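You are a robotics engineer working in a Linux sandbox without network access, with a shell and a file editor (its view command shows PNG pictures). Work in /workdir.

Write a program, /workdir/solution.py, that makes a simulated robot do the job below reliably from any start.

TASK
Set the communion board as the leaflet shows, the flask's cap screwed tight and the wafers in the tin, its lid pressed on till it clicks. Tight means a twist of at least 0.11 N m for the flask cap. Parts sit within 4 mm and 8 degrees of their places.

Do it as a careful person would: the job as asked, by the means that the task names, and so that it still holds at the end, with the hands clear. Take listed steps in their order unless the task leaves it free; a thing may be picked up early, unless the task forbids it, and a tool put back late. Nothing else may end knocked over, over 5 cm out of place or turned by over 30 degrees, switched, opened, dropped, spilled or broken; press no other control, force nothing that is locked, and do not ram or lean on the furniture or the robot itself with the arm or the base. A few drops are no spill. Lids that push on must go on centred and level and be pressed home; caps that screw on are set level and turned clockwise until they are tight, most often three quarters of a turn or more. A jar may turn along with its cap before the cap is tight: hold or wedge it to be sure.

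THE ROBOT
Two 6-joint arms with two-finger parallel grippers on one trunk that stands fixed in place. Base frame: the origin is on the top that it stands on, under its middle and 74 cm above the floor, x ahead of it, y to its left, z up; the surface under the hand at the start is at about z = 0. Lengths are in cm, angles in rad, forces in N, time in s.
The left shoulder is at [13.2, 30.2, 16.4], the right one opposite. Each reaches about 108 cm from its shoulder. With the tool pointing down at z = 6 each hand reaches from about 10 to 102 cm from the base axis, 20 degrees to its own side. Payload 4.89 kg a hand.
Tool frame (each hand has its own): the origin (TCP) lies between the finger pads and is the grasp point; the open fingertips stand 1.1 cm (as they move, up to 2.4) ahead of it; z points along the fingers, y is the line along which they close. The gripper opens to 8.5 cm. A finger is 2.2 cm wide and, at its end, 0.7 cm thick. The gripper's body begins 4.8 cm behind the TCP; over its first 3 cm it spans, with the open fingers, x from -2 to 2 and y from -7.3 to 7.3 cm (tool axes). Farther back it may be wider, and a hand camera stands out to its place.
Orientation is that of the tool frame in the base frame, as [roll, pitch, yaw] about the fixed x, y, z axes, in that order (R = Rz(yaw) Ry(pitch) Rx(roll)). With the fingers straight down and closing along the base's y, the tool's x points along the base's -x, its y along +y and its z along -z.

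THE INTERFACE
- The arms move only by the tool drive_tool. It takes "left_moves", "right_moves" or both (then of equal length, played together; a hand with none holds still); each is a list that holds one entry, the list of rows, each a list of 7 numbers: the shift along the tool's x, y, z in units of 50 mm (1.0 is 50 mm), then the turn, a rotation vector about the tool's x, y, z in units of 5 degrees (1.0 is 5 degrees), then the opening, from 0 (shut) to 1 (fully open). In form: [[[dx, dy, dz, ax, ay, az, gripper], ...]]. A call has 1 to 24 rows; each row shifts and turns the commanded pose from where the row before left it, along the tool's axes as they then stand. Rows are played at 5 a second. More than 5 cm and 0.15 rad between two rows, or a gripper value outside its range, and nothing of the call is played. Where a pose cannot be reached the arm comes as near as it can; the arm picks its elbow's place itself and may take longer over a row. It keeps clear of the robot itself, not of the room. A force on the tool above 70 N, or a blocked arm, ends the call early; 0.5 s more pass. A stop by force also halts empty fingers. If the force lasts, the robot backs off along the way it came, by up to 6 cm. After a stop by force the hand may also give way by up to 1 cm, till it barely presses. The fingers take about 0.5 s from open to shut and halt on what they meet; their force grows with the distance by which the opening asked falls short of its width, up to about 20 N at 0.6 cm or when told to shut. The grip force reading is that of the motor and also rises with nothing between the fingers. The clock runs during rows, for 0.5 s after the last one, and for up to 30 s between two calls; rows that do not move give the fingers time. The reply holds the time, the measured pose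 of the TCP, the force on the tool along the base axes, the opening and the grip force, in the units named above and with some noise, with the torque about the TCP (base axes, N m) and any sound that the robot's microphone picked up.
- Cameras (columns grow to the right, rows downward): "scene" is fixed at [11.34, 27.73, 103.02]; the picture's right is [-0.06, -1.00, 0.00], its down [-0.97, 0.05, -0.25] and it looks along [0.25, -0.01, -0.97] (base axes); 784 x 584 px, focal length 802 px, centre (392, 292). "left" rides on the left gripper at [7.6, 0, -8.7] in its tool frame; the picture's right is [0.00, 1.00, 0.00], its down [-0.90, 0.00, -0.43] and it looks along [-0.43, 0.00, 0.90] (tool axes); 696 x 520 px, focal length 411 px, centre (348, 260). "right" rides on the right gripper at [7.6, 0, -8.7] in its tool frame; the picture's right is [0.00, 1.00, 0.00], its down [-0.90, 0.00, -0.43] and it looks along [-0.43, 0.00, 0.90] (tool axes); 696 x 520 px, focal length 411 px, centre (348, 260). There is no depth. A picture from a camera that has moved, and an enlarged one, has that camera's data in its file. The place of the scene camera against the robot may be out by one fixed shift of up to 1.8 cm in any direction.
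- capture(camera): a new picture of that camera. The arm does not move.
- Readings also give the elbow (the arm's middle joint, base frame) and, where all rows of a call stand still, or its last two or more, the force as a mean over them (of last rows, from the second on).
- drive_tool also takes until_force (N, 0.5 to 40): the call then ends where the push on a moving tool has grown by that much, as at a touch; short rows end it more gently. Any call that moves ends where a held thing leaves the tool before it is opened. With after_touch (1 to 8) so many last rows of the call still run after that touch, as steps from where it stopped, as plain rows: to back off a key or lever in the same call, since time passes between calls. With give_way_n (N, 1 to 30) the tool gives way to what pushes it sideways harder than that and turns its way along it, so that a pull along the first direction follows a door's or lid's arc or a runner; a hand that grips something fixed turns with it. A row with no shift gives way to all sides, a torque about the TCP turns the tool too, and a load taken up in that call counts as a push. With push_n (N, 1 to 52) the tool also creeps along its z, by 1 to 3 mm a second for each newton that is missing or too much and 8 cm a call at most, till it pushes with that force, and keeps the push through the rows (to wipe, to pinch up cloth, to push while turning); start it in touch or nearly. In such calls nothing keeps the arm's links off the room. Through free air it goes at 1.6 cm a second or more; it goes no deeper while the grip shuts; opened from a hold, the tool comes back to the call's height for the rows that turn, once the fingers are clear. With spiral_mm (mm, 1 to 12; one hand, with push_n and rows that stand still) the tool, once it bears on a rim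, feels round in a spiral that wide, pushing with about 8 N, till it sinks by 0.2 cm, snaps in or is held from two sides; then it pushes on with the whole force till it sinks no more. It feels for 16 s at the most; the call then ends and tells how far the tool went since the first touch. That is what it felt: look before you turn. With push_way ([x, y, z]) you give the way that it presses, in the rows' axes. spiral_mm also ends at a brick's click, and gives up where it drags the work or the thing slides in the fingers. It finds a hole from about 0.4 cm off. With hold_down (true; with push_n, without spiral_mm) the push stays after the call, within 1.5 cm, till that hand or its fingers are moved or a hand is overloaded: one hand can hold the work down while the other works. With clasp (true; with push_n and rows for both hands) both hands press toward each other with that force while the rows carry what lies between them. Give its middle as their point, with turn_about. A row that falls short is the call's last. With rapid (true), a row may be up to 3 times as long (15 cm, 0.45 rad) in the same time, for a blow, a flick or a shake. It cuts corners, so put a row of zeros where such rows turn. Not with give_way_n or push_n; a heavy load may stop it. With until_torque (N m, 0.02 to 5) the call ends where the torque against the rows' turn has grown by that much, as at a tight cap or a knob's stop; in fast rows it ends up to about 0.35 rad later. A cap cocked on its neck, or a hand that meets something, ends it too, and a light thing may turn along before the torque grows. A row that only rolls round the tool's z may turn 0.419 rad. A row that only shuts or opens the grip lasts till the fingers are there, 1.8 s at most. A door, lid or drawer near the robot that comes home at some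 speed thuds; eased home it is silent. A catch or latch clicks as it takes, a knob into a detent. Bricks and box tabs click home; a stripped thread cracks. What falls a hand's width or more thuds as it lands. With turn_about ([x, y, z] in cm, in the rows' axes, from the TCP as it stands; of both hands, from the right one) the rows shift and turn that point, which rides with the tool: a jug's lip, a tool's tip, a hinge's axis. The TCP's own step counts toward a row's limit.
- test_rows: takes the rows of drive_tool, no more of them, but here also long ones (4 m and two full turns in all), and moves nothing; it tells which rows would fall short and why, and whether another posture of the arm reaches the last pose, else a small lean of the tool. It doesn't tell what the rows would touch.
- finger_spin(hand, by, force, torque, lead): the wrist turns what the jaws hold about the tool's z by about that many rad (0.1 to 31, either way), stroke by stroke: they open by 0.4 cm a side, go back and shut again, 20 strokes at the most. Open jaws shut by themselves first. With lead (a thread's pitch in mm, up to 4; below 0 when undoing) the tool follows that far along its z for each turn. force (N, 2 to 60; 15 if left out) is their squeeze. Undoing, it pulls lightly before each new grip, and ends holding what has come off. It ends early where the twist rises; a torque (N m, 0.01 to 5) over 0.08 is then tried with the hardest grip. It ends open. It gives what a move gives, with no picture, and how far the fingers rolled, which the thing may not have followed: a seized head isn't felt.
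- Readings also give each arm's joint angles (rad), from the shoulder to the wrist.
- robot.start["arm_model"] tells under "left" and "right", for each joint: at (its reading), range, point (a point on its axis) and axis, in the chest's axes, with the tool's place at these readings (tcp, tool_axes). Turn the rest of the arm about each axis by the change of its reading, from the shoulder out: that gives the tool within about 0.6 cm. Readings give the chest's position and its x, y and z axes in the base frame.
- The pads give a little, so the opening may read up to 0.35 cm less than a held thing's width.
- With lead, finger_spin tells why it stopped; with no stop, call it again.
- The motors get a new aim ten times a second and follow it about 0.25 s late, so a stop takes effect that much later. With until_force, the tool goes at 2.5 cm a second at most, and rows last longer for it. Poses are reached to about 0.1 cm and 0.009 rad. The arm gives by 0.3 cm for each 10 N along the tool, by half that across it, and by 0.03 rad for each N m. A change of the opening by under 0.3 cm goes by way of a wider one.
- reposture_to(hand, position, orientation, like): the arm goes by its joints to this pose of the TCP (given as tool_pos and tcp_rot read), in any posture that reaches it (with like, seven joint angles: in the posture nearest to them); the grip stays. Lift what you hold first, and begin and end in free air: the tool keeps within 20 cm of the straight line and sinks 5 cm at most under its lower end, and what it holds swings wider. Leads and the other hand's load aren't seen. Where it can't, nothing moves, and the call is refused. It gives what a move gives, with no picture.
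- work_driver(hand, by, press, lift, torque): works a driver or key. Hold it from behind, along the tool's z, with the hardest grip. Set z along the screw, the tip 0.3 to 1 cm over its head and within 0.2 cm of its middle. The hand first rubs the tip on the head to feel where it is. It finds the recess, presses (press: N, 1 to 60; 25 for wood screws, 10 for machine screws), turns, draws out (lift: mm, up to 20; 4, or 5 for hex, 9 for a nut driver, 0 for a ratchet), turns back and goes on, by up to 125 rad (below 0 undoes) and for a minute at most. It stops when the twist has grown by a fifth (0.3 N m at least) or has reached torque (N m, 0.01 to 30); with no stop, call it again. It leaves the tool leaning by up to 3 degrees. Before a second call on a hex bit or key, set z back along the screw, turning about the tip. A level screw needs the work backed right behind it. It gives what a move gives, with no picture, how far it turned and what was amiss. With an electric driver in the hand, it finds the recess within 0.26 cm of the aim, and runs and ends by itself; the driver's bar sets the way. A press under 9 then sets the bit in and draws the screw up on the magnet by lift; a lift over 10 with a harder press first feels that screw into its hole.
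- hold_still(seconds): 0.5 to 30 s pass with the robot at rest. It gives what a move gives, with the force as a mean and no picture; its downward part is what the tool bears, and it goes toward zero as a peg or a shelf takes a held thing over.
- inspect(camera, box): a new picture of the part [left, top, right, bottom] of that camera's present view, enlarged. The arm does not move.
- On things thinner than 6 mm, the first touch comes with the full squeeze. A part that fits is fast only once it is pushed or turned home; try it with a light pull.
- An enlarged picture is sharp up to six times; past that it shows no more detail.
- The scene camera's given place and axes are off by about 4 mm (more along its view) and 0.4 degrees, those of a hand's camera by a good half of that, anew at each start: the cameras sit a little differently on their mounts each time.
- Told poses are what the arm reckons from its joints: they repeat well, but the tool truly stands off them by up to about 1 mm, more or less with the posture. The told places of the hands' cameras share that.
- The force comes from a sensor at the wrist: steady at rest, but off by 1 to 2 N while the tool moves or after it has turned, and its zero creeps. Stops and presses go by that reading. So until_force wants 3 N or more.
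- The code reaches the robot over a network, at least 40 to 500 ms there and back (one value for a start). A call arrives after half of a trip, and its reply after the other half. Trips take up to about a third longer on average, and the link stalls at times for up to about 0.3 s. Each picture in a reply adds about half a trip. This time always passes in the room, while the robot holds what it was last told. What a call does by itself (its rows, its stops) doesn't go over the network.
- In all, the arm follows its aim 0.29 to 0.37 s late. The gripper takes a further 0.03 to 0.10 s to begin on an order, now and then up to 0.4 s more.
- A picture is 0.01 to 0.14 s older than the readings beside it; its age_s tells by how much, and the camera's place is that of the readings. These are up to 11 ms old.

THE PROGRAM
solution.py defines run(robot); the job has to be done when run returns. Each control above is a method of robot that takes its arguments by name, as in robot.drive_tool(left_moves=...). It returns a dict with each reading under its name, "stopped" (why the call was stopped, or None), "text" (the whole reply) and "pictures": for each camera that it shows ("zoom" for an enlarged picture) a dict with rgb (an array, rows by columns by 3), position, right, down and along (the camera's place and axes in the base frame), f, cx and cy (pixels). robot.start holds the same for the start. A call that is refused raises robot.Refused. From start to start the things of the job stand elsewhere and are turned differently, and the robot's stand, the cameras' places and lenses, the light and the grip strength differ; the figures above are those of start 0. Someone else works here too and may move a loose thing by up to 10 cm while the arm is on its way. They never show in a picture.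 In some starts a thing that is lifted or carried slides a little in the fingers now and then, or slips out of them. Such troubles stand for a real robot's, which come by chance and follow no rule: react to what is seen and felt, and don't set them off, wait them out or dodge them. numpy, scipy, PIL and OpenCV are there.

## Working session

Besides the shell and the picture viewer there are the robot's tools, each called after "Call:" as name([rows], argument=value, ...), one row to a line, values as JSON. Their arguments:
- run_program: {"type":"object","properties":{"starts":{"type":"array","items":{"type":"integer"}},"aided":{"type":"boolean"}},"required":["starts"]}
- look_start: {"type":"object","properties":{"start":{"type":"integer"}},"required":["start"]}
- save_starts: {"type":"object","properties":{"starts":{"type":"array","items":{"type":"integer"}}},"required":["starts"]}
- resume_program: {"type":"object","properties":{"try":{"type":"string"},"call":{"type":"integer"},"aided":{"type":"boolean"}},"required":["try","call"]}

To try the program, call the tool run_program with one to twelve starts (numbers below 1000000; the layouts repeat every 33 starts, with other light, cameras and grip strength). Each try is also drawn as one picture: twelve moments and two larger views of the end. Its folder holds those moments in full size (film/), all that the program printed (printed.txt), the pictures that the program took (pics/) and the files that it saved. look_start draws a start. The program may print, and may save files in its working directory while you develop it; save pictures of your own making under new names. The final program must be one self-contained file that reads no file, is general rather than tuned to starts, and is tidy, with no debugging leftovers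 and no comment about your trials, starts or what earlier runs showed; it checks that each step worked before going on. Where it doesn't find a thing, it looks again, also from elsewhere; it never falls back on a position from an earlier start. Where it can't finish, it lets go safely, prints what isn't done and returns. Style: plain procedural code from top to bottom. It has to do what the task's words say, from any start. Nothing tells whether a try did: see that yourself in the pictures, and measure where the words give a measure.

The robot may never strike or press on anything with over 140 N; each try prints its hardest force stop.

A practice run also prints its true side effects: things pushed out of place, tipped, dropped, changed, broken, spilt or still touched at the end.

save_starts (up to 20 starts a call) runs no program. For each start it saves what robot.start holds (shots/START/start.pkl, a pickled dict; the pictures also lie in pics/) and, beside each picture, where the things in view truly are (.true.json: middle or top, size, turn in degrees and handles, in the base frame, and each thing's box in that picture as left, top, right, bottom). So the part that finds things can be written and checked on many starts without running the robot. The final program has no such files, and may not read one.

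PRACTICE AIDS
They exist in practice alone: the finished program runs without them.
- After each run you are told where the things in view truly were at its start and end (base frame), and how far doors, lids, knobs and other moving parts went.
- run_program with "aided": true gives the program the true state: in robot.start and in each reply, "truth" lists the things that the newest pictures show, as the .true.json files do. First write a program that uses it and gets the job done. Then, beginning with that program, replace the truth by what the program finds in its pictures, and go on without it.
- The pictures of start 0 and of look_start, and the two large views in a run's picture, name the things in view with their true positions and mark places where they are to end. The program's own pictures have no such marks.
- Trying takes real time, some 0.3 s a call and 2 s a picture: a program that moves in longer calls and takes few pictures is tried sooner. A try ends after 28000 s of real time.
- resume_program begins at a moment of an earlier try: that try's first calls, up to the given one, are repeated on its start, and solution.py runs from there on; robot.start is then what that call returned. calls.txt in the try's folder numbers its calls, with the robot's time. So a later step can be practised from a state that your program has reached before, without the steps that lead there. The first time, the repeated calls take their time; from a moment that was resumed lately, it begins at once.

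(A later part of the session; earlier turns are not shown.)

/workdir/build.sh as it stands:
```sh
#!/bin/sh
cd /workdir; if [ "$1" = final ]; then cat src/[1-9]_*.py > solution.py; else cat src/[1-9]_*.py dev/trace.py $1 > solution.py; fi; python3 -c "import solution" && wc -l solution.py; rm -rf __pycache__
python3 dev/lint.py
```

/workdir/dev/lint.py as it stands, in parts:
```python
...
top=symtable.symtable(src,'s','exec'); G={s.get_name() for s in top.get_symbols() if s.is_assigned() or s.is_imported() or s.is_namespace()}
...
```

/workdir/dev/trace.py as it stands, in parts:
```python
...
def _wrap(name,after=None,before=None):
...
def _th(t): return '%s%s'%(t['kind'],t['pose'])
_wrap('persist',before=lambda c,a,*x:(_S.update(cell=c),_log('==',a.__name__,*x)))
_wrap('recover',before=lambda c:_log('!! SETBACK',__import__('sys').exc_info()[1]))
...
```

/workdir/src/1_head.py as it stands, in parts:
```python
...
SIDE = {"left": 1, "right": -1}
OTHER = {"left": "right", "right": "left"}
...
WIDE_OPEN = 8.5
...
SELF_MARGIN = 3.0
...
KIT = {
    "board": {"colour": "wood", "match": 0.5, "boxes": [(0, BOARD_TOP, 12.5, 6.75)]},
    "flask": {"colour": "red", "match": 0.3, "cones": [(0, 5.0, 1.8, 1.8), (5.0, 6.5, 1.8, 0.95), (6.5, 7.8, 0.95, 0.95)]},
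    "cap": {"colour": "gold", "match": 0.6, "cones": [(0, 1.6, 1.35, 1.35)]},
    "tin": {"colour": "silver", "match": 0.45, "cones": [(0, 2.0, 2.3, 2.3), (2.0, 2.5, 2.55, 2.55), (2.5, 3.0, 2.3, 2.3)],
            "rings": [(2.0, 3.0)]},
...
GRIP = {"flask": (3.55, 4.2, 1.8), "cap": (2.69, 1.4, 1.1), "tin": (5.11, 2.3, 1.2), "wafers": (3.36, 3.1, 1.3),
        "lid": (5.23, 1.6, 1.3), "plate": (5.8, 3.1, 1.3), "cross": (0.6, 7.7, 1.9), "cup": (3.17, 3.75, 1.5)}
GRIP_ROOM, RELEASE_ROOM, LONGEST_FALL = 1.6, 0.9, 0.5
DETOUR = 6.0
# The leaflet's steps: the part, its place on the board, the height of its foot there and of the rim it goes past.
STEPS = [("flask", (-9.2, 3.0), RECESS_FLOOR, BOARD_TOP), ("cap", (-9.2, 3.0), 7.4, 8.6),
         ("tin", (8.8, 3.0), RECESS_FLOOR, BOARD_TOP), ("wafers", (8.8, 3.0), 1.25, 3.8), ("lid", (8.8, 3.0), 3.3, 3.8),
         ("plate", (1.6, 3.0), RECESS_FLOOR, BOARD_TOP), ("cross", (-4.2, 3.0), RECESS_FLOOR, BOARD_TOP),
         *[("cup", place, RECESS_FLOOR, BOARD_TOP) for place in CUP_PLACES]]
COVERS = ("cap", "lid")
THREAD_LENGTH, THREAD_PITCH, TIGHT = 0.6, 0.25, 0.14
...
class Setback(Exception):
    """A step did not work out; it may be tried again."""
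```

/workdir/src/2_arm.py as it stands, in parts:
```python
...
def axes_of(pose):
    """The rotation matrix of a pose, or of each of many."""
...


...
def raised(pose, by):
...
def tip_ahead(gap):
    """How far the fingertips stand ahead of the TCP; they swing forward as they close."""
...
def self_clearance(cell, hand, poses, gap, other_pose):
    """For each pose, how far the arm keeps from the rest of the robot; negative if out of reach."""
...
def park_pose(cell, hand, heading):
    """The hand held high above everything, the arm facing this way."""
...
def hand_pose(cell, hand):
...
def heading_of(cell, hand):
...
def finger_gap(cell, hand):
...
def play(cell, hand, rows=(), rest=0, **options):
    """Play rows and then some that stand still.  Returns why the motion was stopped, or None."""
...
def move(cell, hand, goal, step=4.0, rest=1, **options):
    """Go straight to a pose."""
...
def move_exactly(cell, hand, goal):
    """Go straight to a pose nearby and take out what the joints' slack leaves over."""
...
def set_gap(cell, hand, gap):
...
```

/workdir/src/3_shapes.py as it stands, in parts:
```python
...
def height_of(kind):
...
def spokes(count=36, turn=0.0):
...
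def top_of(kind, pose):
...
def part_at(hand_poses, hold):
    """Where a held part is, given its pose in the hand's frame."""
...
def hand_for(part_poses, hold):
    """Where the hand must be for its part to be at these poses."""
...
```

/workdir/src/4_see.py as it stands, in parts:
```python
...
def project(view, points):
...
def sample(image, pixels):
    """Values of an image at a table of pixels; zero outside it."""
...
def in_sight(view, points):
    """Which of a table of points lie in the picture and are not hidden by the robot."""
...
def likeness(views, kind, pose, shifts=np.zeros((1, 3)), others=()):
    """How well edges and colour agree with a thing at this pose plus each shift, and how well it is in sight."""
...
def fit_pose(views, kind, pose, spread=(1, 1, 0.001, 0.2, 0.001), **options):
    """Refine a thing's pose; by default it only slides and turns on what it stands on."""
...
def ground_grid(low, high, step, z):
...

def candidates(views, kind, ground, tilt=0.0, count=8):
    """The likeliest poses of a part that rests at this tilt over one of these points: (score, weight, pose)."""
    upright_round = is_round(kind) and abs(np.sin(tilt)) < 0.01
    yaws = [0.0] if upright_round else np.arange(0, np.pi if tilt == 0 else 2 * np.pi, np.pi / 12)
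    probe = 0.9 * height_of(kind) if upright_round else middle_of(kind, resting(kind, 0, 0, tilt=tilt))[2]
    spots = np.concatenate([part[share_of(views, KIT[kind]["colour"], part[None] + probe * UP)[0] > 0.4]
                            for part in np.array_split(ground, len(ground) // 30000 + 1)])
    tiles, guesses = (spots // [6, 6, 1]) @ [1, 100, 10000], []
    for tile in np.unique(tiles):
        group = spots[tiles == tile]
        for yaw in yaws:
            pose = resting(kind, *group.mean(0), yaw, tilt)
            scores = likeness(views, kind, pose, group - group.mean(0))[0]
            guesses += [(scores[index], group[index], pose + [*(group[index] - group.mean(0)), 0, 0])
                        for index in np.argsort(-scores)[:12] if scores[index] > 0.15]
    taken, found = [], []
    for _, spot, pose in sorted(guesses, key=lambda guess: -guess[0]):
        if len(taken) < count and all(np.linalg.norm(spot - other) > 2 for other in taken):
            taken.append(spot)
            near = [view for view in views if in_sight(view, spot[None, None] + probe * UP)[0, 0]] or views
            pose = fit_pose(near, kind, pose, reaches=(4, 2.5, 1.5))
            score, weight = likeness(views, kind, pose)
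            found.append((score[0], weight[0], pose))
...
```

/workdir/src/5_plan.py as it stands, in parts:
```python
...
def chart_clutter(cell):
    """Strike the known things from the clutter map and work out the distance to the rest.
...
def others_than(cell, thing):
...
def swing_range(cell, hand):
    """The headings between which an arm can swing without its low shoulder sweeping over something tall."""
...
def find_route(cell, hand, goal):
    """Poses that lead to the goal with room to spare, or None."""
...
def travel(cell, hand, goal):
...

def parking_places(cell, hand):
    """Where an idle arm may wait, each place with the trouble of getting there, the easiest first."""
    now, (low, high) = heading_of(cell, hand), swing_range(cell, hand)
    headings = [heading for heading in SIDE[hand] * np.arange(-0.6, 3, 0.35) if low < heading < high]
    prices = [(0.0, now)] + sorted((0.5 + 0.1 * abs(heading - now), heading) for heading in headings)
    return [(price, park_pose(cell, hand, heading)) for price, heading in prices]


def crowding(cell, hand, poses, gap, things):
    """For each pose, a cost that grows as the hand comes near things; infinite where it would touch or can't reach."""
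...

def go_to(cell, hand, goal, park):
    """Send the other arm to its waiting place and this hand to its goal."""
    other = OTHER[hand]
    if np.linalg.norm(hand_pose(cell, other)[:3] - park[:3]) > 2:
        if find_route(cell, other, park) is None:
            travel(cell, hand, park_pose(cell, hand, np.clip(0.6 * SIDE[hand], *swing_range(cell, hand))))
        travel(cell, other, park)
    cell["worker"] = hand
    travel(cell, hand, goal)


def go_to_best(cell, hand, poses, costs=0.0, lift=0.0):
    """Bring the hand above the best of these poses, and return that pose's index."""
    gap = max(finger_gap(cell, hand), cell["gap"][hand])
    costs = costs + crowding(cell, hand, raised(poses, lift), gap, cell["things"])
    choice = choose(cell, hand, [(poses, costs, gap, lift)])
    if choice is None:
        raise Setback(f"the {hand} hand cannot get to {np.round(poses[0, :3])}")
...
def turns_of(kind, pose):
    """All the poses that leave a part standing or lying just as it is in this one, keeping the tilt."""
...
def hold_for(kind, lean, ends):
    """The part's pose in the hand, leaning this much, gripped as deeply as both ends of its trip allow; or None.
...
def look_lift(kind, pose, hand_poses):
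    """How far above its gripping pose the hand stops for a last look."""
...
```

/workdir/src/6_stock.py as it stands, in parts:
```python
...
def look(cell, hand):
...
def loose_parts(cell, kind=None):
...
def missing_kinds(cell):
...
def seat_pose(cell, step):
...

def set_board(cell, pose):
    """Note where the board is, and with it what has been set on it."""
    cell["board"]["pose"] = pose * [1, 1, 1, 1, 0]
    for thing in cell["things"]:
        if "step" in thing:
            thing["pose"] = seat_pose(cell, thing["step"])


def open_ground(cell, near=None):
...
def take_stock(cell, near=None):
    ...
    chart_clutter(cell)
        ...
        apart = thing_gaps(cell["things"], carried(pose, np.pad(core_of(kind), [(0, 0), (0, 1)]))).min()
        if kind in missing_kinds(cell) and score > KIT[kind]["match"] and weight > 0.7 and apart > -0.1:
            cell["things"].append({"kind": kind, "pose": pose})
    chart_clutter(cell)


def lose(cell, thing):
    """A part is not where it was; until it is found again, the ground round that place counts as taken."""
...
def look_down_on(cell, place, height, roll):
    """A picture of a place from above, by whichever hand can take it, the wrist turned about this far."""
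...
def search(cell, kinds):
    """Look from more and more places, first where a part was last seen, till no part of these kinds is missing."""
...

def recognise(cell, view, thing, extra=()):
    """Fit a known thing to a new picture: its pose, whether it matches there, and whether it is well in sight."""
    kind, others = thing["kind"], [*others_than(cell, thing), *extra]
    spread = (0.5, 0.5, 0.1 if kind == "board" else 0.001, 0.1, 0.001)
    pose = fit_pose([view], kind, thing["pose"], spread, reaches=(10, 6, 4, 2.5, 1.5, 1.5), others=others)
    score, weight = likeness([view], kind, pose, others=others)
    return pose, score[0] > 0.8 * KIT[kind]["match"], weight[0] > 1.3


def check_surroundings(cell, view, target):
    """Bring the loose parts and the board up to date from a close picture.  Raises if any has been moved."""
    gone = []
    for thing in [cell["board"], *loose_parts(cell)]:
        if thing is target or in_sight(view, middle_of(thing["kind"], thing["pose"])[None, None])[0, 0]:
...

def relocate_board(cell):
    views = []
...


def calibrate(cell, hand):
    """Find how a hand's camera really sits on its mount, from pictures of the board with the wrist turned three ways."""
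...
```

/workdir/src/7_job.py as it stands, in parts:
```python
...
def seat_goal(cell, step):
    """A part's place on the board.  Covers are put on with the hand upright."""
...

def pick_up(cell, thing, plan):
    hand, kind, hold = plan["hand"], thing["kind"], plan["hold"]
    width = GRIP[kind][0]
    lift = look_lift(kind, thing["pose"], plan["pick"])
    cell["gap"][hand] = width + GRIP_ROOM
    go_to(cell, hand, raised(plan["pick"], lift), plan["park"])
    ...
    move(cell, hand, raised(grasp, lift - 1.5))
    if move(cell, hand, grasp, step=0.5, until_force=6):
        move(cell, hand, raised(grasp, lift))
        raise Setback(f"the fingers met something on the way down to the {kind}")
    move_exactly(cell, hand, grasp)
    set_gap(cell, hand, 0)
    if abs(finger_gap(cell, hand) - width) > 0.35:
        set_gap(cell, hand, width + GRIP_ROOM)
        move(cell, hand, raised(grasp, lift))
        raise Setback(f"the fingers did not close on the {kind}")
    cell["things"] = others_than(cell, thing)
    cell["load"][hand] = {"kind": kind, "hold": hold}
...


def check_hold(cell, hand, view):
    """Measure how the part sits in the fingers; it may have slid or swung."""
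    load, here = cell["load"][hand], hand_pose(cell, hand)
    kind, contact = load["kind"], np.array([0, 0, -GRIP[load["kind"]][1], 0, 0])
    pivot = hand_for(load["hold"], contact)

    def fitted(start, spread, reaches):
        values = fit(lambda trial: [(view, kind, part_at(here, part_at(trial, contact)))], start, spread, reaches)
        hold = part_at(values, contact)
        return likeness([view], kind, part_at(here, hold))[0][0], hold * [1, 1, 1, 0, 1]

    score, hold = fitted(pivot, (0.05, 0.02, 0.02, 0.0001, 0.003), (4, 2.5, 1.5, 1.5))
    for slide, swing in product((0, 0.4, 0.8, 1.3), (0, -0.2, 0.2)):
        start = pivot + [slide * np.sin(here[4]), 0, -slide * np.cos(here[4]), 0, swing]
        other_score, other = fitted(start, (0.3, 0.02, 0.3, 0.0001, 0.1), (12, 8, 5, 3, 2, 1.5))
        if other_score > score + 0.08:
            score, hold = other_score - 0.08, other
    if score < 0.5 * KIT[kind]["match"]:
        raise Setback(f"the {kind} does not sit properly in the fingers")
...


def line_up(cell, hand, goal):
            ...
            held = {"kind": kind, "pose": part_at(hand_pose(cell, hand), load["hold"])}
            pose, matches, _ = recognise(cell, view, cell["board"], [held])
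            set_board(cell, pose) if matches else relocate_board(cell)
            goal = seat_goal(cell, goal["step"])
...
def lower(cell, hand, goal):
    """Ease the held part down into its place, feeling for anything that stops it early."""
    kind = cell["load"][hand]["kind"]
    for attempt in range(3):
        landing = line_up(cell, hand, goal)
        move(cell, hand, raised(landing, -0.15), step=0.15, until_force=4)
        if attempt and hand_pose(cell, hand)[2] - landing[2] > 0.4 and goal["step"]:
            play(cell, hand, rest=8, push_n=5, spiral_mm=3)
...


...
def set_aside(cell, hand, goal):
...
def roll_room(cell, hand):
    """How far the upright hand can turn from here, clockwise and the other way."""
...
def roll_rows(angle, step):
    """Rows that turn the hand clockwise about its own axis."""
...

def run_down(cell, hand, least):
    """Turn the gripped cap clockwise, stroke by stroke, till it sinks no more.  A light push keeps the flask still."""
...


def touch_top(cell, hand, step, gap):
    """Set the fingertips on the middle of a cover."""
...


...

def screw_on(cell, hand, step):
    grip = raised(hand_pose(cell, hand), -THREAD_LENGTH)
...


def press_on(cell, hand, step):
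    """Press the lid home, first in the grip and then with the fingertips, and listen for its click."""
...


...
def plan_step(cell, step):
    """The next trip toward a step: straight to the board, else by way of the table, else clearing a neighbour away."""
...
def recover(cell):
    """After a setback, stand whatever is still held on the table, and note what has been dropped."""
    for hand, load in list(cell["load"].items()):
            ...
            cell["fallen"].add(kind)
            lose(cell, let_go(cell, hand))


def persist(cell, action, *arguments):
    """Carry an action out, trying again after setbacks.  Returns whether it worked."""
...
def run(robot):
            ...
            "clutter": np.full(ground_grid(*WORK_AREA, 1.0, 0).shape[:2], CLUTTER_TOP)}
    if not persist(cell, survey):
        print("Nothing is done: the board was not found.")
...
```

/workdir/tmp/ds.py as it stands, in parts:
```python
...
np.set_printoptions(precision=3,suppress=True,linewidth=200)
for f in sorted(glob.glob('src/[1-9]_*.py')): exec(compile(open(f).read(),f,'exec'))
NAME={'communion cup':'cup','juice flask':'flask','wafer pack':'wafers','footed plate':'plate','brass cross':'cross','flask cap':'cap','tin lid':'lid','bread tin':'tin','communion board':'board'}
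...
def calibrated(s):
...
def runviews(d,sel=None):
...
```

View /workdir/tmp/a.png

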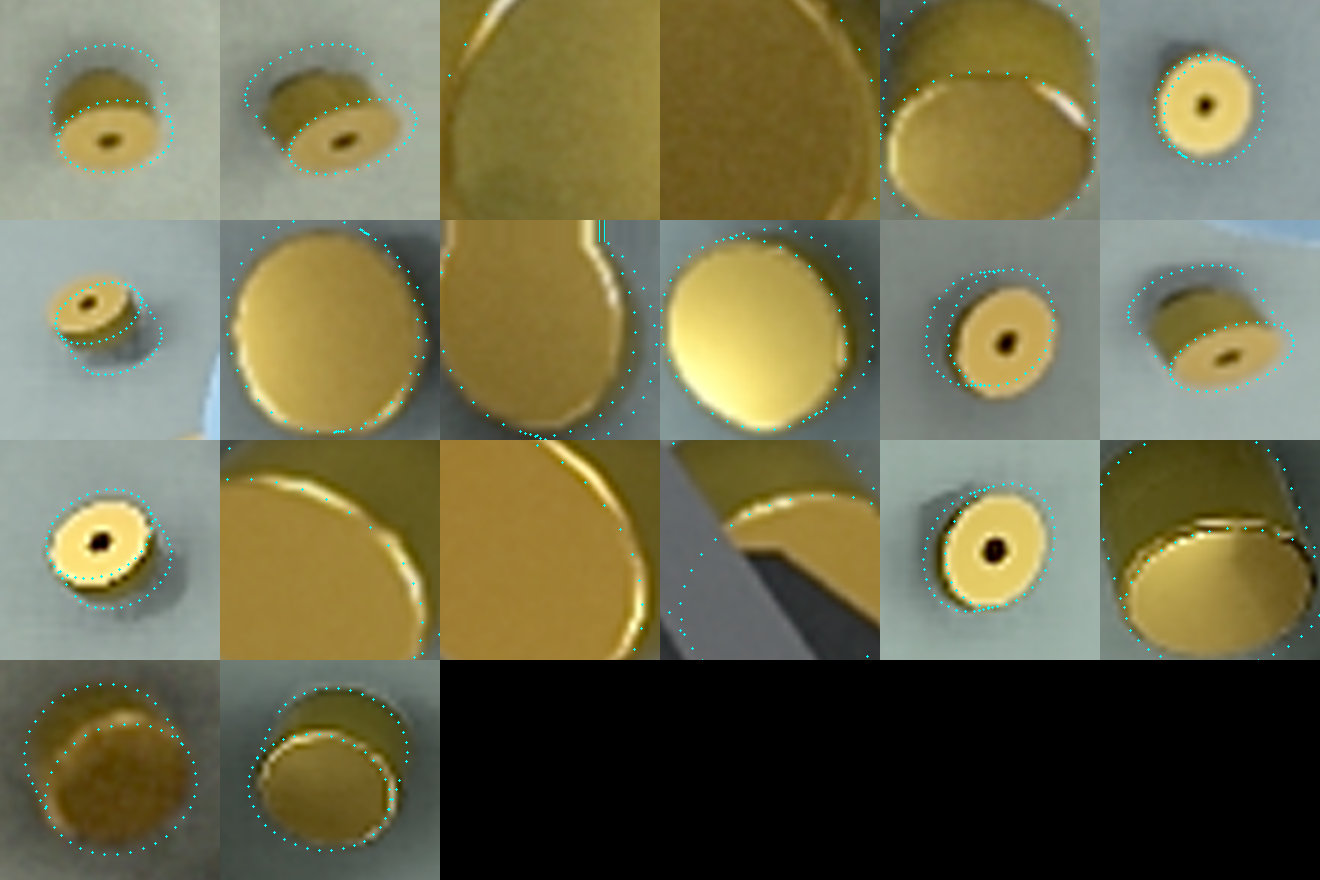

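```bash
cd /workdir && cat > tmp/ed.py <<'EOF'
import re,glob
def _find(s):
    r=[f for f in glob.glob('src/[1-9]_*.py')+['dev/trace.py'] if s in open(f).read()]
    assert len(r)==1,(s,r); assert open(r[0]).read().count(s)==1,(s,'many'); return r[0]
def rep(a,b):
    f=_find(a); t=open(f).read(); open(f,'w').write(t.replace(a,b))
def fn(name,new):
    f=_find('\ndef %s('%name); t=open(f).read(); i=t.index('\ndef %s('%name)+1
    m=re.search(r'\n\n\n',t[i:]); j=i+m.start() if m else len(t.rstrip('\n'))
    new=new.strip('\n'); open(f,'w').write(t[:i]+new+t[j:] if new else t[:i-3]+t[j:])
EOF
cat > tmp/e.py <<'EOF'
exec(open('tmp/ed.py').read())
fn('recognise','''
def recognise(cell, view, thing, extra=()):
    """Fit a known thing to a new picture: its pose, whether it matches there, and whether it is well in sight."""
    kind, others = thing["kind"], [*others_than(cell, thing), *extra]
    shifts = ground_grid((-1, -1), (1.01, 1.01), 1 / 14, 0).reshape(-1, 3)
    scores = likeness([view], kind, thing["pose"], shifts, others)[0] - 0.1 * np.linalg.norm(shifts, axis=1)
    pose = thing["pose"] + [*shifts[scores.argmax()], 0, 0]
    spread = (0.2, 0.2, 0.05 if kind == "board" else 0.001, 0.1, 0.001)
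    reaches = (2.5, 1.5, 1.5) if len(turns_of(kind, pose)) > 2 else (8, 5, 3, 2, 1.5)
    pose = fit_pose([view], kind, pose, spread, reaches=reaches, others=others)
    score, weight = likeness([view], kind, pose, others=others)
    return pose, score[0] > 0.8 * KIT[kind]["match"], weight[0] > 1.3
''')
rep('''def candidates(views''','''def has_hole(views, kind, pose):
    """Whether a dark spot shows in the middle of a thing's top, as on a nut that is otherwise much like the cap."""
    disc = [pose[0], pose[1], top_of(kind, pose)] + np.linspace(0.1, 0.8, 8)[:, None, None] * spokes(12)
    shades = [sample(view["shade"], project(view, disc))[..., 0] for view in views if in_sight(view, disc).all()]
    return np.median([np.median(shade[5:]) - shade[:4].min() for shade in shades] or [0]) > 0.35


def candidates(views''')
rep('''        if kind in missing_kinds(cell) and score > KIT[kind]["match"] and weight > 0.7 and apart > -0.1:
''','''        if kind == "cap" and pose[4] < 0.1 and has_hole(cell["views"], kind, pose):
            continue
        if kind in missing_kinds(cell) and score > KIT[kind]["match"] and weight > 0.7 and apart > -0.1:
''')
fn('parking_places','''
def parking_places(cell, hand):
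    """Where an idle arm may wait, clear of the trunk, each place with the trouble of getting there, easiest first."""
    now, (low, high) = heading_of(cell, hand), swing_range(cell, hand)
    headings = SIDE[hand] * np.arange(-0.8, 3, 0.35)
    prices = sorted((0.5 + 0.1 * abs(heading - now), heading) for heading in headings if low < heading < high)
    prices.insert(0, (0.0, np.clip(now, headings.min(), headings.max())))
    return [(price, park_pose(cell, hand, heading)) for price, heading in prices]
''')
fn('go_to','''
def go_to(cell, hand, goal, park):
    """Send the other arm to its waiting place, making way for it if need be, and this hand to its goal."""
    other = OTHER[hand]
    if np.linalg.norm(hand_pose(cell, other)[:3] - park[:3]) > 2:
        headings = np.linspace(parking_places(cell, other)[0][1][3], park[3], 6)
        sweep = np.array([hand_pose(cell, other), *[park_pose(cell, other, heading) for heading in headings]])
        for _, place in parking_places(cell, hand):
            if self_clearance(cell, other, sweep, WIDE_OPEN, place)[1:].min() > SELF_MARGIN:
                if find_route(cell, other, park):
                    break
                with suppress(Setback):
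                    travel(cell, hand, place)
        travel(cell, other, park)
    cell["worker"] = hand
    travel(cell, hand, goal)
''')
rep('''        sweep = np.array([hand_pose(cell, other), *[park_pose(cell, other, heading) for heading in headings]])
''','''        sweep = np.array([park_pose(cell, other, heading) for heading in headings])
''')
rep('WIDE_OPEN, place)[1:].min()','WIDE_OPEN, place).min()')
fn('check_hold','''
def check_hold(cell, hand, view):
    """Measure how the part sits in the fingers; its weight may have made it slide down or swing."""
    load, here, guesses = cell["load"][hand], hand_pose(cell, hand), []
    kind, contact = load["kind"], np.array([0, 0, -GRIP[load["kind"]][1], 0, 0])
    slides = np.array([(x, 0, z) for x in np.arange(-6, 7) * 0.05 for z in np.arange(-32, 4) * 0.05])
    shifts = slides @ axes_of(here * [1, 1, 1, 1, 0]).T
    for swing in np.arange(-5, 6) * 0.07:
        pivot = hand_for(load["hold"], contact) + [0, 0, 0, 0, swing]
        scores = likeness([view], kind, part_at(here, part_at(pivot, contact)), shifts)[0]
        merits = scores - 0.5 * abs(swing) - abs(slides) @ [0.5, 0, 0.05]
        best = merits.argmax()
        guesses.append((merits[best], scores[best], *pivot[:3] + shifts[best] @ axes_of(here), *pivot[3:]))
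    _, score, *pivot = max(guesses)
    if score < 0.5 * KIT[kind]["match"]:
        raise Setback(f"the {kind} does not sit properly in the fingers")
    load["hold"] = part_at(np.array(pivot), contact)
''')
fn('run_down','''
def run_down(cell, hand, cap, least):
    """Turn the cap clockwise, stroke by stroke, till it sinks no more.  A light push keeps the flask still."""
    width, seat, turned = GRIP["cap"][0], seat_pose(cell, cap["step"]), 0.0
    while turned < least + 2.5:
        set_gap(cell, hand, width + RELEASE_ROOM)
        play(cell, hand, roll_rows(-roll_room(cell, hand)[1], 0.4))
        grip = hand_for(cap["pose"], hold_for("cap", 0.0, []))
        grip[3] = hand_pose(cell, hand)[3]
        close_on(cell, hand, "cap", grip, RELEASE_ROOM)
        stroke = roll_room(cell, hand)[0] / (2 * np.pi)
        play(cell, hand, rest=3, push_n=7)
        height = hand_pose(cell, hand)[2]
        play(cell, hand, roll_rows(2 * np.pi * stroke, 0.25), push_n=7)
        sank = height - hand_pose(cell, hand)[2]
        turned += max(stroke, 0.1)
        cap["pose"][2] = max(cap["pose"][2] - THREAD_PITCH * stroke, seat[2])
        if turned > least and sank < 0.5 * THREAD_PITCH * stroke:
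            break
    set_gap(cell, hand, width + RELEASE_ROOM)
    draw_back(cell, hand, cap)
''')
rep('''def pick_up(cell''','''def close_on(cell, hand, kind, grasp, room):
    """Feel down round a part and grip it.  If that fails, the hand opens and goes back up."""
    width, trouble = GRIP[kind][0], f"the fingers met something on the way down to the {kind}"
    if not move(cell, hand, grasp, step=0.5, until_force=6):
        move_exactly(cell, hand, grasp)
        set_gap(cell, hand, 0)
        if abs(finger_gap(cell, hand) - width) < 0.35:
            return
        set_gap(cell, hand, width + room)
        trouble = f"the fingers did not close on the {kind}"
    move(cell, hand, raised(grasp, 4.0))
    raise Setback(trouble)


def pick_up(cell''')
rep('''    if move(cell, hand, grasp, step=0.5, until_force=6):
        move(cell, hand, raised(grasp, lift))
        raise Setback(f"the fingers met something on the way down to the {kind}")
    move_exactly(cell, hand, grasp)
    set_gap(cell, hand, 0)
    if abs(finger_gap(cell, hand) - width) > 0.35:
        set_gap(cell, hand, width + GRIP_ROOM)
        move(cell, hand, raised(grasp, lift))
        raise Setback(f"the fingers did not close on the {kind}")
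''','''    close_on(cell, hand, kind, grasp, GRIP_ROOM)
''')
rep('''    width = GRIP[kind][0]
    lift = look_lift(kind, thing["pose"], plan["pick"])
    cell["gap"][hand] = width + GRIP_ROOM''','''    lift = look_lift(kind, thing["pose"], plan["pick"])
    cell["gap"][hand] = GRIP[kind][0] + GRIP_ROOM''')
fn('let_go','''
def draw_back(cell, hand, thing):
    """Raise the fingers till they are clear of a part's top."""
    here = hand_pose(cell, hand)
    goal = raised(here, max(look_lift(thing["kind"], thing["pose"], here), 0))
    if move(cell, hand, goal, step=1.5, rest=2):
        move(cell, hand, goal, step=1.5, rest=2)


def let_go(cell, hand):
    """Open the fingers and draw them up.  Returns the part as a loose thing."""
    load = cell["load"].pop(hand)
    thing = {"kind": load["kind"], "pose": part_at(hand_pose(cell, hand), load["hold"])}
    cell["things"].append(thing)
    set_gap(cell, hand, GRIP[thing["kind"]][0] + RELEASE_ROOM)
    draw_back(cell, hand, thing)
    return thing
''')
fn('touch_top','''
def touch_top(cell, hand, cover, gap):
    """Set the fingertips on the middle of a cover."""
    pose = raised(cover["pose"], height_of(cover["kind"]) + tip_ahead(gap))
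    pose[3], cell["gap"][hand] = hand_pose(cell, hand)[3], gap
    move(cell, hand, raised(pose, 1.2), step=0.5)
    move_exactly(cell, hand, raised(pose, 0.8))
    if not move(cell, hand, raised(pose, -0.5), step=0.12, until_force=4):
        raise Setback(f"the {cover['kind']} is not under the fingers")
''')
fn('tighten','''
def tighten(cell, hand, cap):
    """Wedge the flask down in its recess by pressing on the cap, and twist.  Returns the twist that the cap bore."""
    clockwise, back = roll_room(cell, hand)
    play(cell, hand, roll_rows(-np.clip(1.2 - clockwise, 0, back), 0.4))
    touch_top(cell, hand, cap, 0.9)
    play(cell, hand, [[0] * 6] * 6 + roll_rows(min(1.0, clockwise + back), 0.06), push_n=42)
    loaded = cell["reading"][hand + "_torque"][2]
    play(cell, hand, [[0, 0, -0.1, 0, 0, 0]] * 5)
    draw_back(cell, hand, cap)
    return loaded - cell["reading"][hand + "_torque"][2]
''')
fn('screw_on','''
def screw_tight(cell, hand, cap):
    for least in (2.5, 0.5, 0.5):
        run_down(cell, hand, cap, least)
        if tighten(cell, hand, cap) > TIGHT:
            return
    raise Setback("the cap does not come tight")
''')
fn('press_on','''
def press_home(cell, hand, lid):
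    """Press the lid with the fingertips and listen for its click."""
    for force in (25, 45):
        touch_top(cell, hand, lid, 2.5)
        play(cell, hand, rest=6, push_n=force)
        play(cell, hand, [[0, 0, -0.1, 0, 0, 0]] * 5)
        draw_back(cell, hand, lid)
        if "snap" in cell["heard"] or "click" in cell["heard"]:
            return
    raise Setback("the lid did not click")


def fasten(cell, cover):
    """Screw or press a cover that has been set on, with the hand upright over it."""
    kind, hand = cover["kind"], cover["set by"]
    poses = hand_for(turns_of(kind, cover["pose"]), hold_for(kind, 0.0, []))
    lift, cell["gap"][hand] = look_lift(kind, cover["pose"], poses), GRIP[kind][0] + RELEASE_ROOM
    if np.linalg.norm(hand_pose(cell, hand)[:3] - raised(poses[0], lift)[:3]) > 1:
        go_to_best(cell, hand, poses, lift=lift)
        if not is_seated(cell, look(cell, hand), cover):
            raise Setback(f"the {kind} does not sit in its place")
    (screw_tight if kind == "cap" else press_home)(cell, hand, cover)
    cover["fast"] = True
''')
rep('''def relocate_board(cell):''','''def is_seated(cell, view, thing):
    pose, matches, _ = recognise(cell, view, thing)
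    return matches and np.linalg.norm(pose[:2] - thing["pose"][:2]) < 0.35


def check_board(cell):
    """Look the board over.  A part that shows in its place from none of three sides has to be found and set again."""
    doubtful = list({thing["step"][1]: thing for thing in cell["things"] if "step" in thing}.values())
    for roll in (0.0, 2.1, -2.1):
        view = look_down_on(cell, (doubtful[0] if roll else cell["board"])["pose"], 20, roll)
        pose, matches, _ = recognise(cell, view, cell["board"])
        set_board(cell, pose) if matches else relocate_board(cell)
        doubtful = [thing for thing in doubtful if not is_seated(cell, view, thing)]
        if not doubtful:
            return
    for thing in doubtful:
        cell["fallen"].add(thing["kind"])
        lose(cell, thing)
    check_board(cell)


def relocate_board(cell):''')
fn('set_board','''
def set_board(cell, pose):
    """Note where the board is, and with it what has been set on it."""
    cell["board"]["pose"] = pose * [1, 1, 1, 1, 0]
    for thing in cell["things"]:
        if "step" in thing:
            thing["pose"][[0, 1, 3]] = seat_pose(cell, thing["step"])[[0, 1, 3]]
''')
fn('do_step','''
def set_part(cell, step):
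    """Fetch a step's part, set it in its place and see that it sits there."""
    kind = step[0]
    while True:
        if "last place" in cell:
            with suppress(Setback):
                search(cell, missing_kinds(cell))
        if not loose_parts(cell, kind):
            search(cell, [kind])
        chart_clutter(cell)
        thing, plan = plan_step(cell, step)
        hand = plan["hand"]
        if hand not in cell["mount"]:
            calibrate(cell, hand)
            continue
        pick_up(cell, thing, plan)
        if plan["goal"]["step"]:
            break
        set_aside(cell, hand, plan["goal"])
    cell["heard"], cell["at the board"] = "", True
    lower(cell, hand, seat_goal(cell, step))
    thing = let_go(cell, hand)
    thing.update({"step": step, "pose": seat_goal(cell, step)["poses"][0], "set by": hand, "fast": kind not in COVERS})
    if not is_seated(cell, look(cell, hand), thing):
        raise Setback(f"the {kind} does not sit in its place")


def do_step(cell, step):
    if not any(thing.get("step") == step for thing in cell["things"]):
        set_part(cell, step)
    for thing in cell["things"]:
        if thing.get("step") == step and not thing["fast"]:
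            cell["at the board"] = True
            fasten(cell, thing)
    cell["at the board"] = False


def open_steps(cell):
    done = [thing["step"] for thing in cell["things"] if thing.get("fast")]
    return [step for step in STEPS if step not in done]
''')
rep('''            lose(cell, let_go(cell, hand))
''','''            lose(cell, let_go(cell, hand))
    if cell.pop("at the board", False):
        check_board(cell)
''')
rep('''stand whatever is still held on the table, and note what has been dropped.''','''stand whatever is still held on the table, and find out what has been dropped or upset.''')
fn('persist','''
def attempt(cell, action, *arguments):
    """Carry an action out, or tidy up after its setback.  Returns whether it worked."""
    try:
        action(cell, *arguments)
        return True
    except Setback as setback:
        print(f"Setback: {setback}.")
        with suppress(Setback):
            recover(cell)
        return False


def withdraw(cell):
    hand = cell["worker"]
    for _, place in parking_places(cell, hand):
        with suppress(Setback):
            return travel(cell, hand, place)
''')
t=open('src/7_job.py').read(); i=t.index('    if not persist(cell, survey)')
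open('src/7_job.py','w').write(t[:i]+'''    if not any(attempt(cell, survey) for _ in range(3)):
        print("Nothing is done: the board was not found.")
        return
    if missing_kinds(cell):
        attempt(cell, search, missing_kinds(cell))
    tries_left = {step[1]: TRIES for step in STEPS}
    for _ in range(3):
        while steps := [step for step in open_steps(cell) if tries_left[step[1]]]:
            if not attempt(cell, do_step, steps[0]):
                tries_left[steps[0][1]] -= 1
        undone = open_steps(cell)
        if attempt(cell, check_board) and open_steps(cell) == undone:
            break
    withdraw(cell)
    undone = ", ".join(step[0] for step in open_steps(cell))
    print(f"Not done: {undone}." if undone else "The board is set.")
''')
rep('''    for attempt in range(3):
        landing''','''    for tried in range(3):
        landing''')
rep('if attempt and hand_pose','if tried and hand_pose')
rep('DETOUR = 6.0\n','DETOUR, TRIES = 6.0, 7\n')
rep("_wrap('persist'","_wrap('attempt'")
EOF
python3 tmp/e.py && ./build.sh && cat > tmp/t1.py <<'EOF'
exec(open('tmp/ds.py').read())
for s in (2,3,4,8,12,14):
    cell,V,T=calibrated(s); V=[v for v in V if v['position'][2]>30]
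    g=ground_grid((-6,-5),(60,80),.25,0).reshape(-1,3)
    for a,b,p in candidates(V,'cap',g)[:4]:
        disc = [p[0], p[1], 1.6] + np.linspace(0.1, 0.8, 8)[:, None, None] * spokes(12)
        sh = [sample(v["shade"], project(v, disc))[..., 0] for v in V if in_sight(v, disc).all()]
        print(s,'%.2f %.1f'%(a,b),p[:2].round(),np.round([np.median(x[5:]) - x[:4].min() for x in sh],2))
EOF
python3 tmp/t1.py
```

```text
1604 solution.py
unused: set() lines 1548 long [54, 56, 60, 61, 396, 776, 941, 953, 1134, 1252, 1258]
2 0.69 4.8 [15. 19.] [0.09 0.15 0.08 0.06 0.05 0.04 0.07]
2 0.55 0.7 [ 0. 64.] [0.69 0.77]
2 0.38 4.9 [18. 32.] [1.14 1.09 1.24 0.37 0.12 0.17 0.57]
2 0.33 0.6 [ 0. 73.] [0.05 0.54]
3 0.83 7.9 [43. 42.] [0.05 0.01 0.03 0.03 0.09 0.11 0.03 0.04 0.04 0.05 0.07]
3 0.67 0.5 [-0. 74.] [1.06 0.24]
3 0.49 0.4 [ 0. 64.] [1.05 0.02]
3 0.46 6.0 [45. 18.] [0.27 0.04 0.35 0.35 0.09 0.3  0.29 0.28 0.16]
4 0.70 3.9 [17. 26.] [0.15 0.28 0.13 0.11 0.04 0.08]
4 0.70 0.3 [ 0. 73.] [1.16]
4 0.70 0.3 [ 0. 64.] [1.02]
4 0.45 2.6 [24. 43.] [0.29 0.21 0.88 0.84]
8 0.83 6.4 [39. 19.] [0.01 0.04 0.02 0.02 0.07 0.04 0.04 0.08]
8 0.65 0.9 [ 0. 69.] [1.   0.65 1.52]
8 0.59 0.6 [ 0. 79.] [1.17 0.05]
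8 0.45 7.5 [43. 37.] [0.09 0.14 0.4  0.34 0.82 0.12 0.46 0.27 0.11 0.11]
12 0.75 5.6 [41. 18.] [0.06 0.03 0.02 0.02 0.02 0.32 0.14]
12 0.53 0.4 [-4. 60.] [0.69]
12 0.48 0.6 [-4. 68.] [1.12 0.16]
12 0.44 6.7 [31. 28.] [0.16 0.31 0.25 0.15 0.33 0.04 0.2  0.31 0.21]
14 0.69 4.3 [14. 34.] [0.17 0.15 0.11 0.12 0.21 0.07 0.08]
14 0.68 0.3 [ 0. 64.] [1.62]
14 0.49 0.3 [ 0. 73.] [1.56]
14 0.37 6.3 [42. 50.] [0.18 0.56 0.61 1.34 1.01 0.29 0.43 0.07 0.76]
```

Call:
run_program(starts=[0,1,2,3], aided=true)

```text
start 0: the program ran to its end; ended at 697 s after 374 calls; force stops 0; side effects: none; picture: runs/016_start0/film.png
truly, at the start (base frame, cm): communion board middle [30.6, 14.3, 1.2], turned -90.0 degrees; communion cup middle [40.6, 32.3, 1.9], turned 28.0 degrees; communion cup middle [43.1, 15.0, 1.9], turned 11.0 degrees; communion cup middle [43.1, 25.2, 1.9], turned 177.0 degrees; communion cup middle [48.5, 9.3, 1.9], turned -108.0 degrees; juice flask middle [18.3, 16.6, 3.9], turned 123.0 degrees; wafer pack middle [48.6, 23.7, 1.7], turned 170.0 degrees; footed plate middle [39.6, 53.4, 1.7], turned 134.0 degrees; brass cross middle [42.5, 45.8, 5.3], turned 171.0 degrees; flask cap middle [40.4, 39.2, 0.8], turned -156.0 degrees; tin lid middle [30.7, 36.4, 0.9], turned 15.0 degrees; ink cartridge middle [41.5, -7.2, 5.0], turned -90.0 degrees; ink cartridge middle [41.5, -12.8, 5.0], turned -90.0 degrees; cartridge block middle [41.5, -10.0, 1.4], turned -90.0 degrees; marker leaflet middle [61.9, -18.0, 13.3], turned -90.0 degrees; communion leaflet middle [61.9, 25.5, 13.3], turned -90.0 degrees
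truly, at the end (base frame, cm): communion board middle [30.4, 14.3, 1.2], turned -90.0 degrees; communion cup middle [26.4, 22.8, 2.7], turned 43.0 degrees; communion cup middle [26.3, 17.1, 2.7], turned -67.0 degrees; communion cup middle [26.3, 11.5, 2.7], turned 41.0 degrees; communion cup middle [26.1, 5.9, 2.7], turned 136.0 degrees; juice flask middle [33.5, 23.5, 4.7], turned 52.0 degrees; bread tin middle [33.5, 5.5, 2.3], turned -5.0 degrees; footed plate middle [33.5, 12.7, 2.5], turned 124.0 degrees; brass cross middle [33.5, 18.5, 6.1], turned -90.0 degrees; flask cap middle [33.5, 23.5, 8.2], turned 15.0 degrees; tin lid middle [33.5, 5.5, 4.2], turned -1.0 degrees
twist 0.15
The board is set.

start 1: the program ran to its end; ended at 822 s after 404 calls; force stops 0; side effects: none; picture: runs/016_start1/film.png
truly, at the start (base frame, cm): communion board middle [30.0, 14.5, 1.2], turned -90.0 degrees; communion cup middle [42.6, 32.3, 1.9], turned -173.0 degrees; communion cup middle [43.0, 25.3, 1.9], turned 116.0 degrees; communion cup middle [40.6, 17.2, 1.9], turned -65.0 degrees; communion cup middle [42.7, 2.5, 1.9], turned -85.0 degrees; juice flask middle [43.2, 47.3, 3.9], turned 151.0 degrees; bread tin middle [13.5, 17.8, 1.5], turned -137.0 degrees; wafer pack middle [47.5, 53.9, 1.7], turned 5.0 degrees; footed plate middle [30.3, 41.4, 1.7], turned -26.0 degrees; brass cross middle [25.3, 33.4, 5.3], turned -158.0 degrees; flask cap middle [34.5, 52.7, 0.8], turned -116.0 degrees; tin lid middle [19.5, 47.1, 0.9], turned 89.0 degrees; ink cartridge middle [41.5, -7.2, 5.0], turned -90.0 degrees; notched side middle [24.1, 88.0, 7.6], turned -90.0 degrees; ink cartridge middle [41.5, -12.8, 5.0], turned -90.0 degrees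; notched side middle [24.1, 94.0, 7.6], turned -90.0 degrees
truly, at the end (base frame, cm): communion board middle [30.0, 14.5, 1.2], turned -90.0 degrees; communion cup middle [25.9, 22.9, 2.7], turned -129.0 degrees; communion cup middle [25.8, 17.4, 2.7], turned 130.0 degrees; communion cup middle [25.8, 11.8, 2.7], turned -36.0 degrees; communion cup middle [25.7, 6.2, 2.7], turned -147.0 degrees; juice flask middle [33.0, 23.8, 4.7], turned 85.0 degrees; bread tin middle [33.1, 5.8, 2.3], turned -135.0 degrees; footed plate middle [33.0, 12.9, 2.5], turned -41.0 degrees; brass cross middle [33.0, 18.7, 6.1], turned -90.0 degrees; flask cap middle [33.0, 23.8, 8.2], turned -76.0 degrees; tin lid middle [33.1, 5.8, 4.1], turned -71.0 degrees
twist 0.16
The board is set.

start 2: the program ran to its end; ended at 874 s after 478 calls; force stops 0; side effects: none; picture: runs/016_start2/film.png
truly, at the start (base frame, cm): communion board middle [30.2, 17.0, 1.2], turned -92.0 degrees; communion cup middle [47.3, 28.6, 1.9], turned 111.0 degrees; communion cup middle [43.4, 18.0, 1.9], turned -62.0 degrees; communion cup middle [44.6, 9.7, 1.9], turned -42.0 degrees; communion cup middle [42.7, 2.8, 1.9], turned -160.0 degrees; juice flask middle [32.9, 37.0, 3.9], turned 139.0 degrees; bread tin middle [44.2, 36.5, 1.5], turned 142.0 degrees; wafer pack middle [22.9, 52.1, 1.7], turned -34.0 degrees; footed plate middle [43.2, 45.1, 1.7], turned 104.0 degrees; brass cross middle [18.1, 31.5, 5.3], turned -83.0 degrees; flask cap middle [15.5, 19.0, 0.8], turned 144.0 degrees; tin lid middle [20.1, 44.3, 0.9], turned 123.0 degrees; ink cartridge middle [41.5, -7.2, 5.0], turned -90.0 degrees; ink cartridge middle [41.5, -12.8, 5.0], turned -90.0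 degrees; cartridge block middle [41.5, -10.0, 1.4], turned -90.0 degrees; communion leaflet middle [61.9, 25.5, 13.3], turned -90.0 degrees
truly, at the end (base frame, cm): communion board middle [30.0, 17.1, 1.2], turned -92.0 degrees; communion cup middle [25.7, 14.4, 2.7], turned 155.0 degrees; communion cup middle [26.0, 25.6, 2.7], turned 39.0 degrees; communion cup middle [25.9, 19.9, 2.7], turned -45.0 degrees; communion cup middle [25.6, 8.7, 2.7], turned -147.0 degrees; juice flask middle [33.3, 26.2, 4.7], turned -7.0 degrees; bread tin middle [32.7, 8.3, 2.3], turned 110.0 degrees; wafer pack middle [32.7, 8.4, 2.9], turned 141.0 degrees; footed plate middle [32.9, 15.5, 2.5], turned 118.0 degrees; brass cross middle [33.1, 21.2, 6.1], turned -92.0 degrees; flask cap middle [33.3, 26.2, 8.2], turned -124.0 degrees; tin lid middle [32.7, 8.3, 4.1], turned 29.0 degrees
twist 0.12
twist 0.14
twist 0.14
Setback: the cap does not come tight.
twist 0.13
twist 0.16
Setback: the right hand has no clear way to [33. 15.  7.].
The board is set.

start 3: the program ran to its end; ended at 1951 s after 883 calls; force stops 0; side effects: none; picture: runs/016_start3/film.png
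truly, at the start (base frame, cm): communion board middle [22.1, 14.9, 1.2], turned 83.0 degrees; communion cup middle [34.1, 6.8, 1.9], turned -155.0 degrees; communion cup middle [4.4, 24.2, 1.9], turned 70.0 degrees; communion cup middle [39.6, 30.9, 1.9], turned 65.0 degrees; communion cup middle [44.7, 9.4, 1.9], turned -49.0 degrees; juice flask middle [17.8, 40.6, 3.9], turned 0.0 degrees; bread tin middle [26.9, 35.9, 1.5], turned -121.0 degrees; wafer pack middle [32.8, 44.0, 1.7], turned 7.0 degrees; footed plate middle [51.8, 52.7, 1.7], turned 94.0 degrees; brass cross middle [45.3, 18.0, 5.3], turned 159.0 degrees; flask cap middle [42.8, 41.7, 0.8], turned -135.0 degrees; tin lid middle [26.2, 50.4, 0.9], turned 0.0 degrees; marker leaflet middle [62.1, -18.0, 13.3], turned -90.0 degrees; oak plinth middle [21.5, 69.0, 2.2], turned -90.0 degrees; ledge bar middle [7.5, 69.0, 0.7], turned -88.0 degrees; thumb nut middle [0.3, 64.5, 0.8], turned 90.0 degrees
truly, at the end (base frame, cm): communion board middle [21.8, 15.2, 1.2], turned 84.0 degrees; communion cup middle [25.8, 11.9, 2.7], turned -163.0 degrees; communion cup middle [36.4, 22.3, 1.4], turned -72.0 degrees; communion cup middle [25.2, 6.3, 2.7], turned 58.0 degrees; communion cup middle [26.2, 17.5, 2.7], turned 23.0 degrees; juice flask middle [18.0, 6.3, 4.7], turned -95.0 degrees; bread tin middle [19.8, 24.2, 2.3], turned -158.0 degrees; footed plate middle [19.0, 17.0, 2.5], turned 89.0 degrees; brass cross middle [18.5, 11.3, 6.1], turned 84.0 degrees; flask cap middle [18.0, 6.3, 8.2], turned 79.0 degrees; tin lid middle [19.8, 24.2, 4.1], turned 87.0 degrees
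twist 0.18
Setback: the left hand was stopped on its way.
Setback: the left hand was stopped on its way.
Setback: the cup does not sit in its place.
Setback: the cup does not go into its place.
Setback: the cup is not where it was.
Setback: the cup is not where it was.
Setback: not found: cup.
Setback: not found: cup.
Setback: not found: cup.
Setback: not found: cup.
Not done: cup.
```

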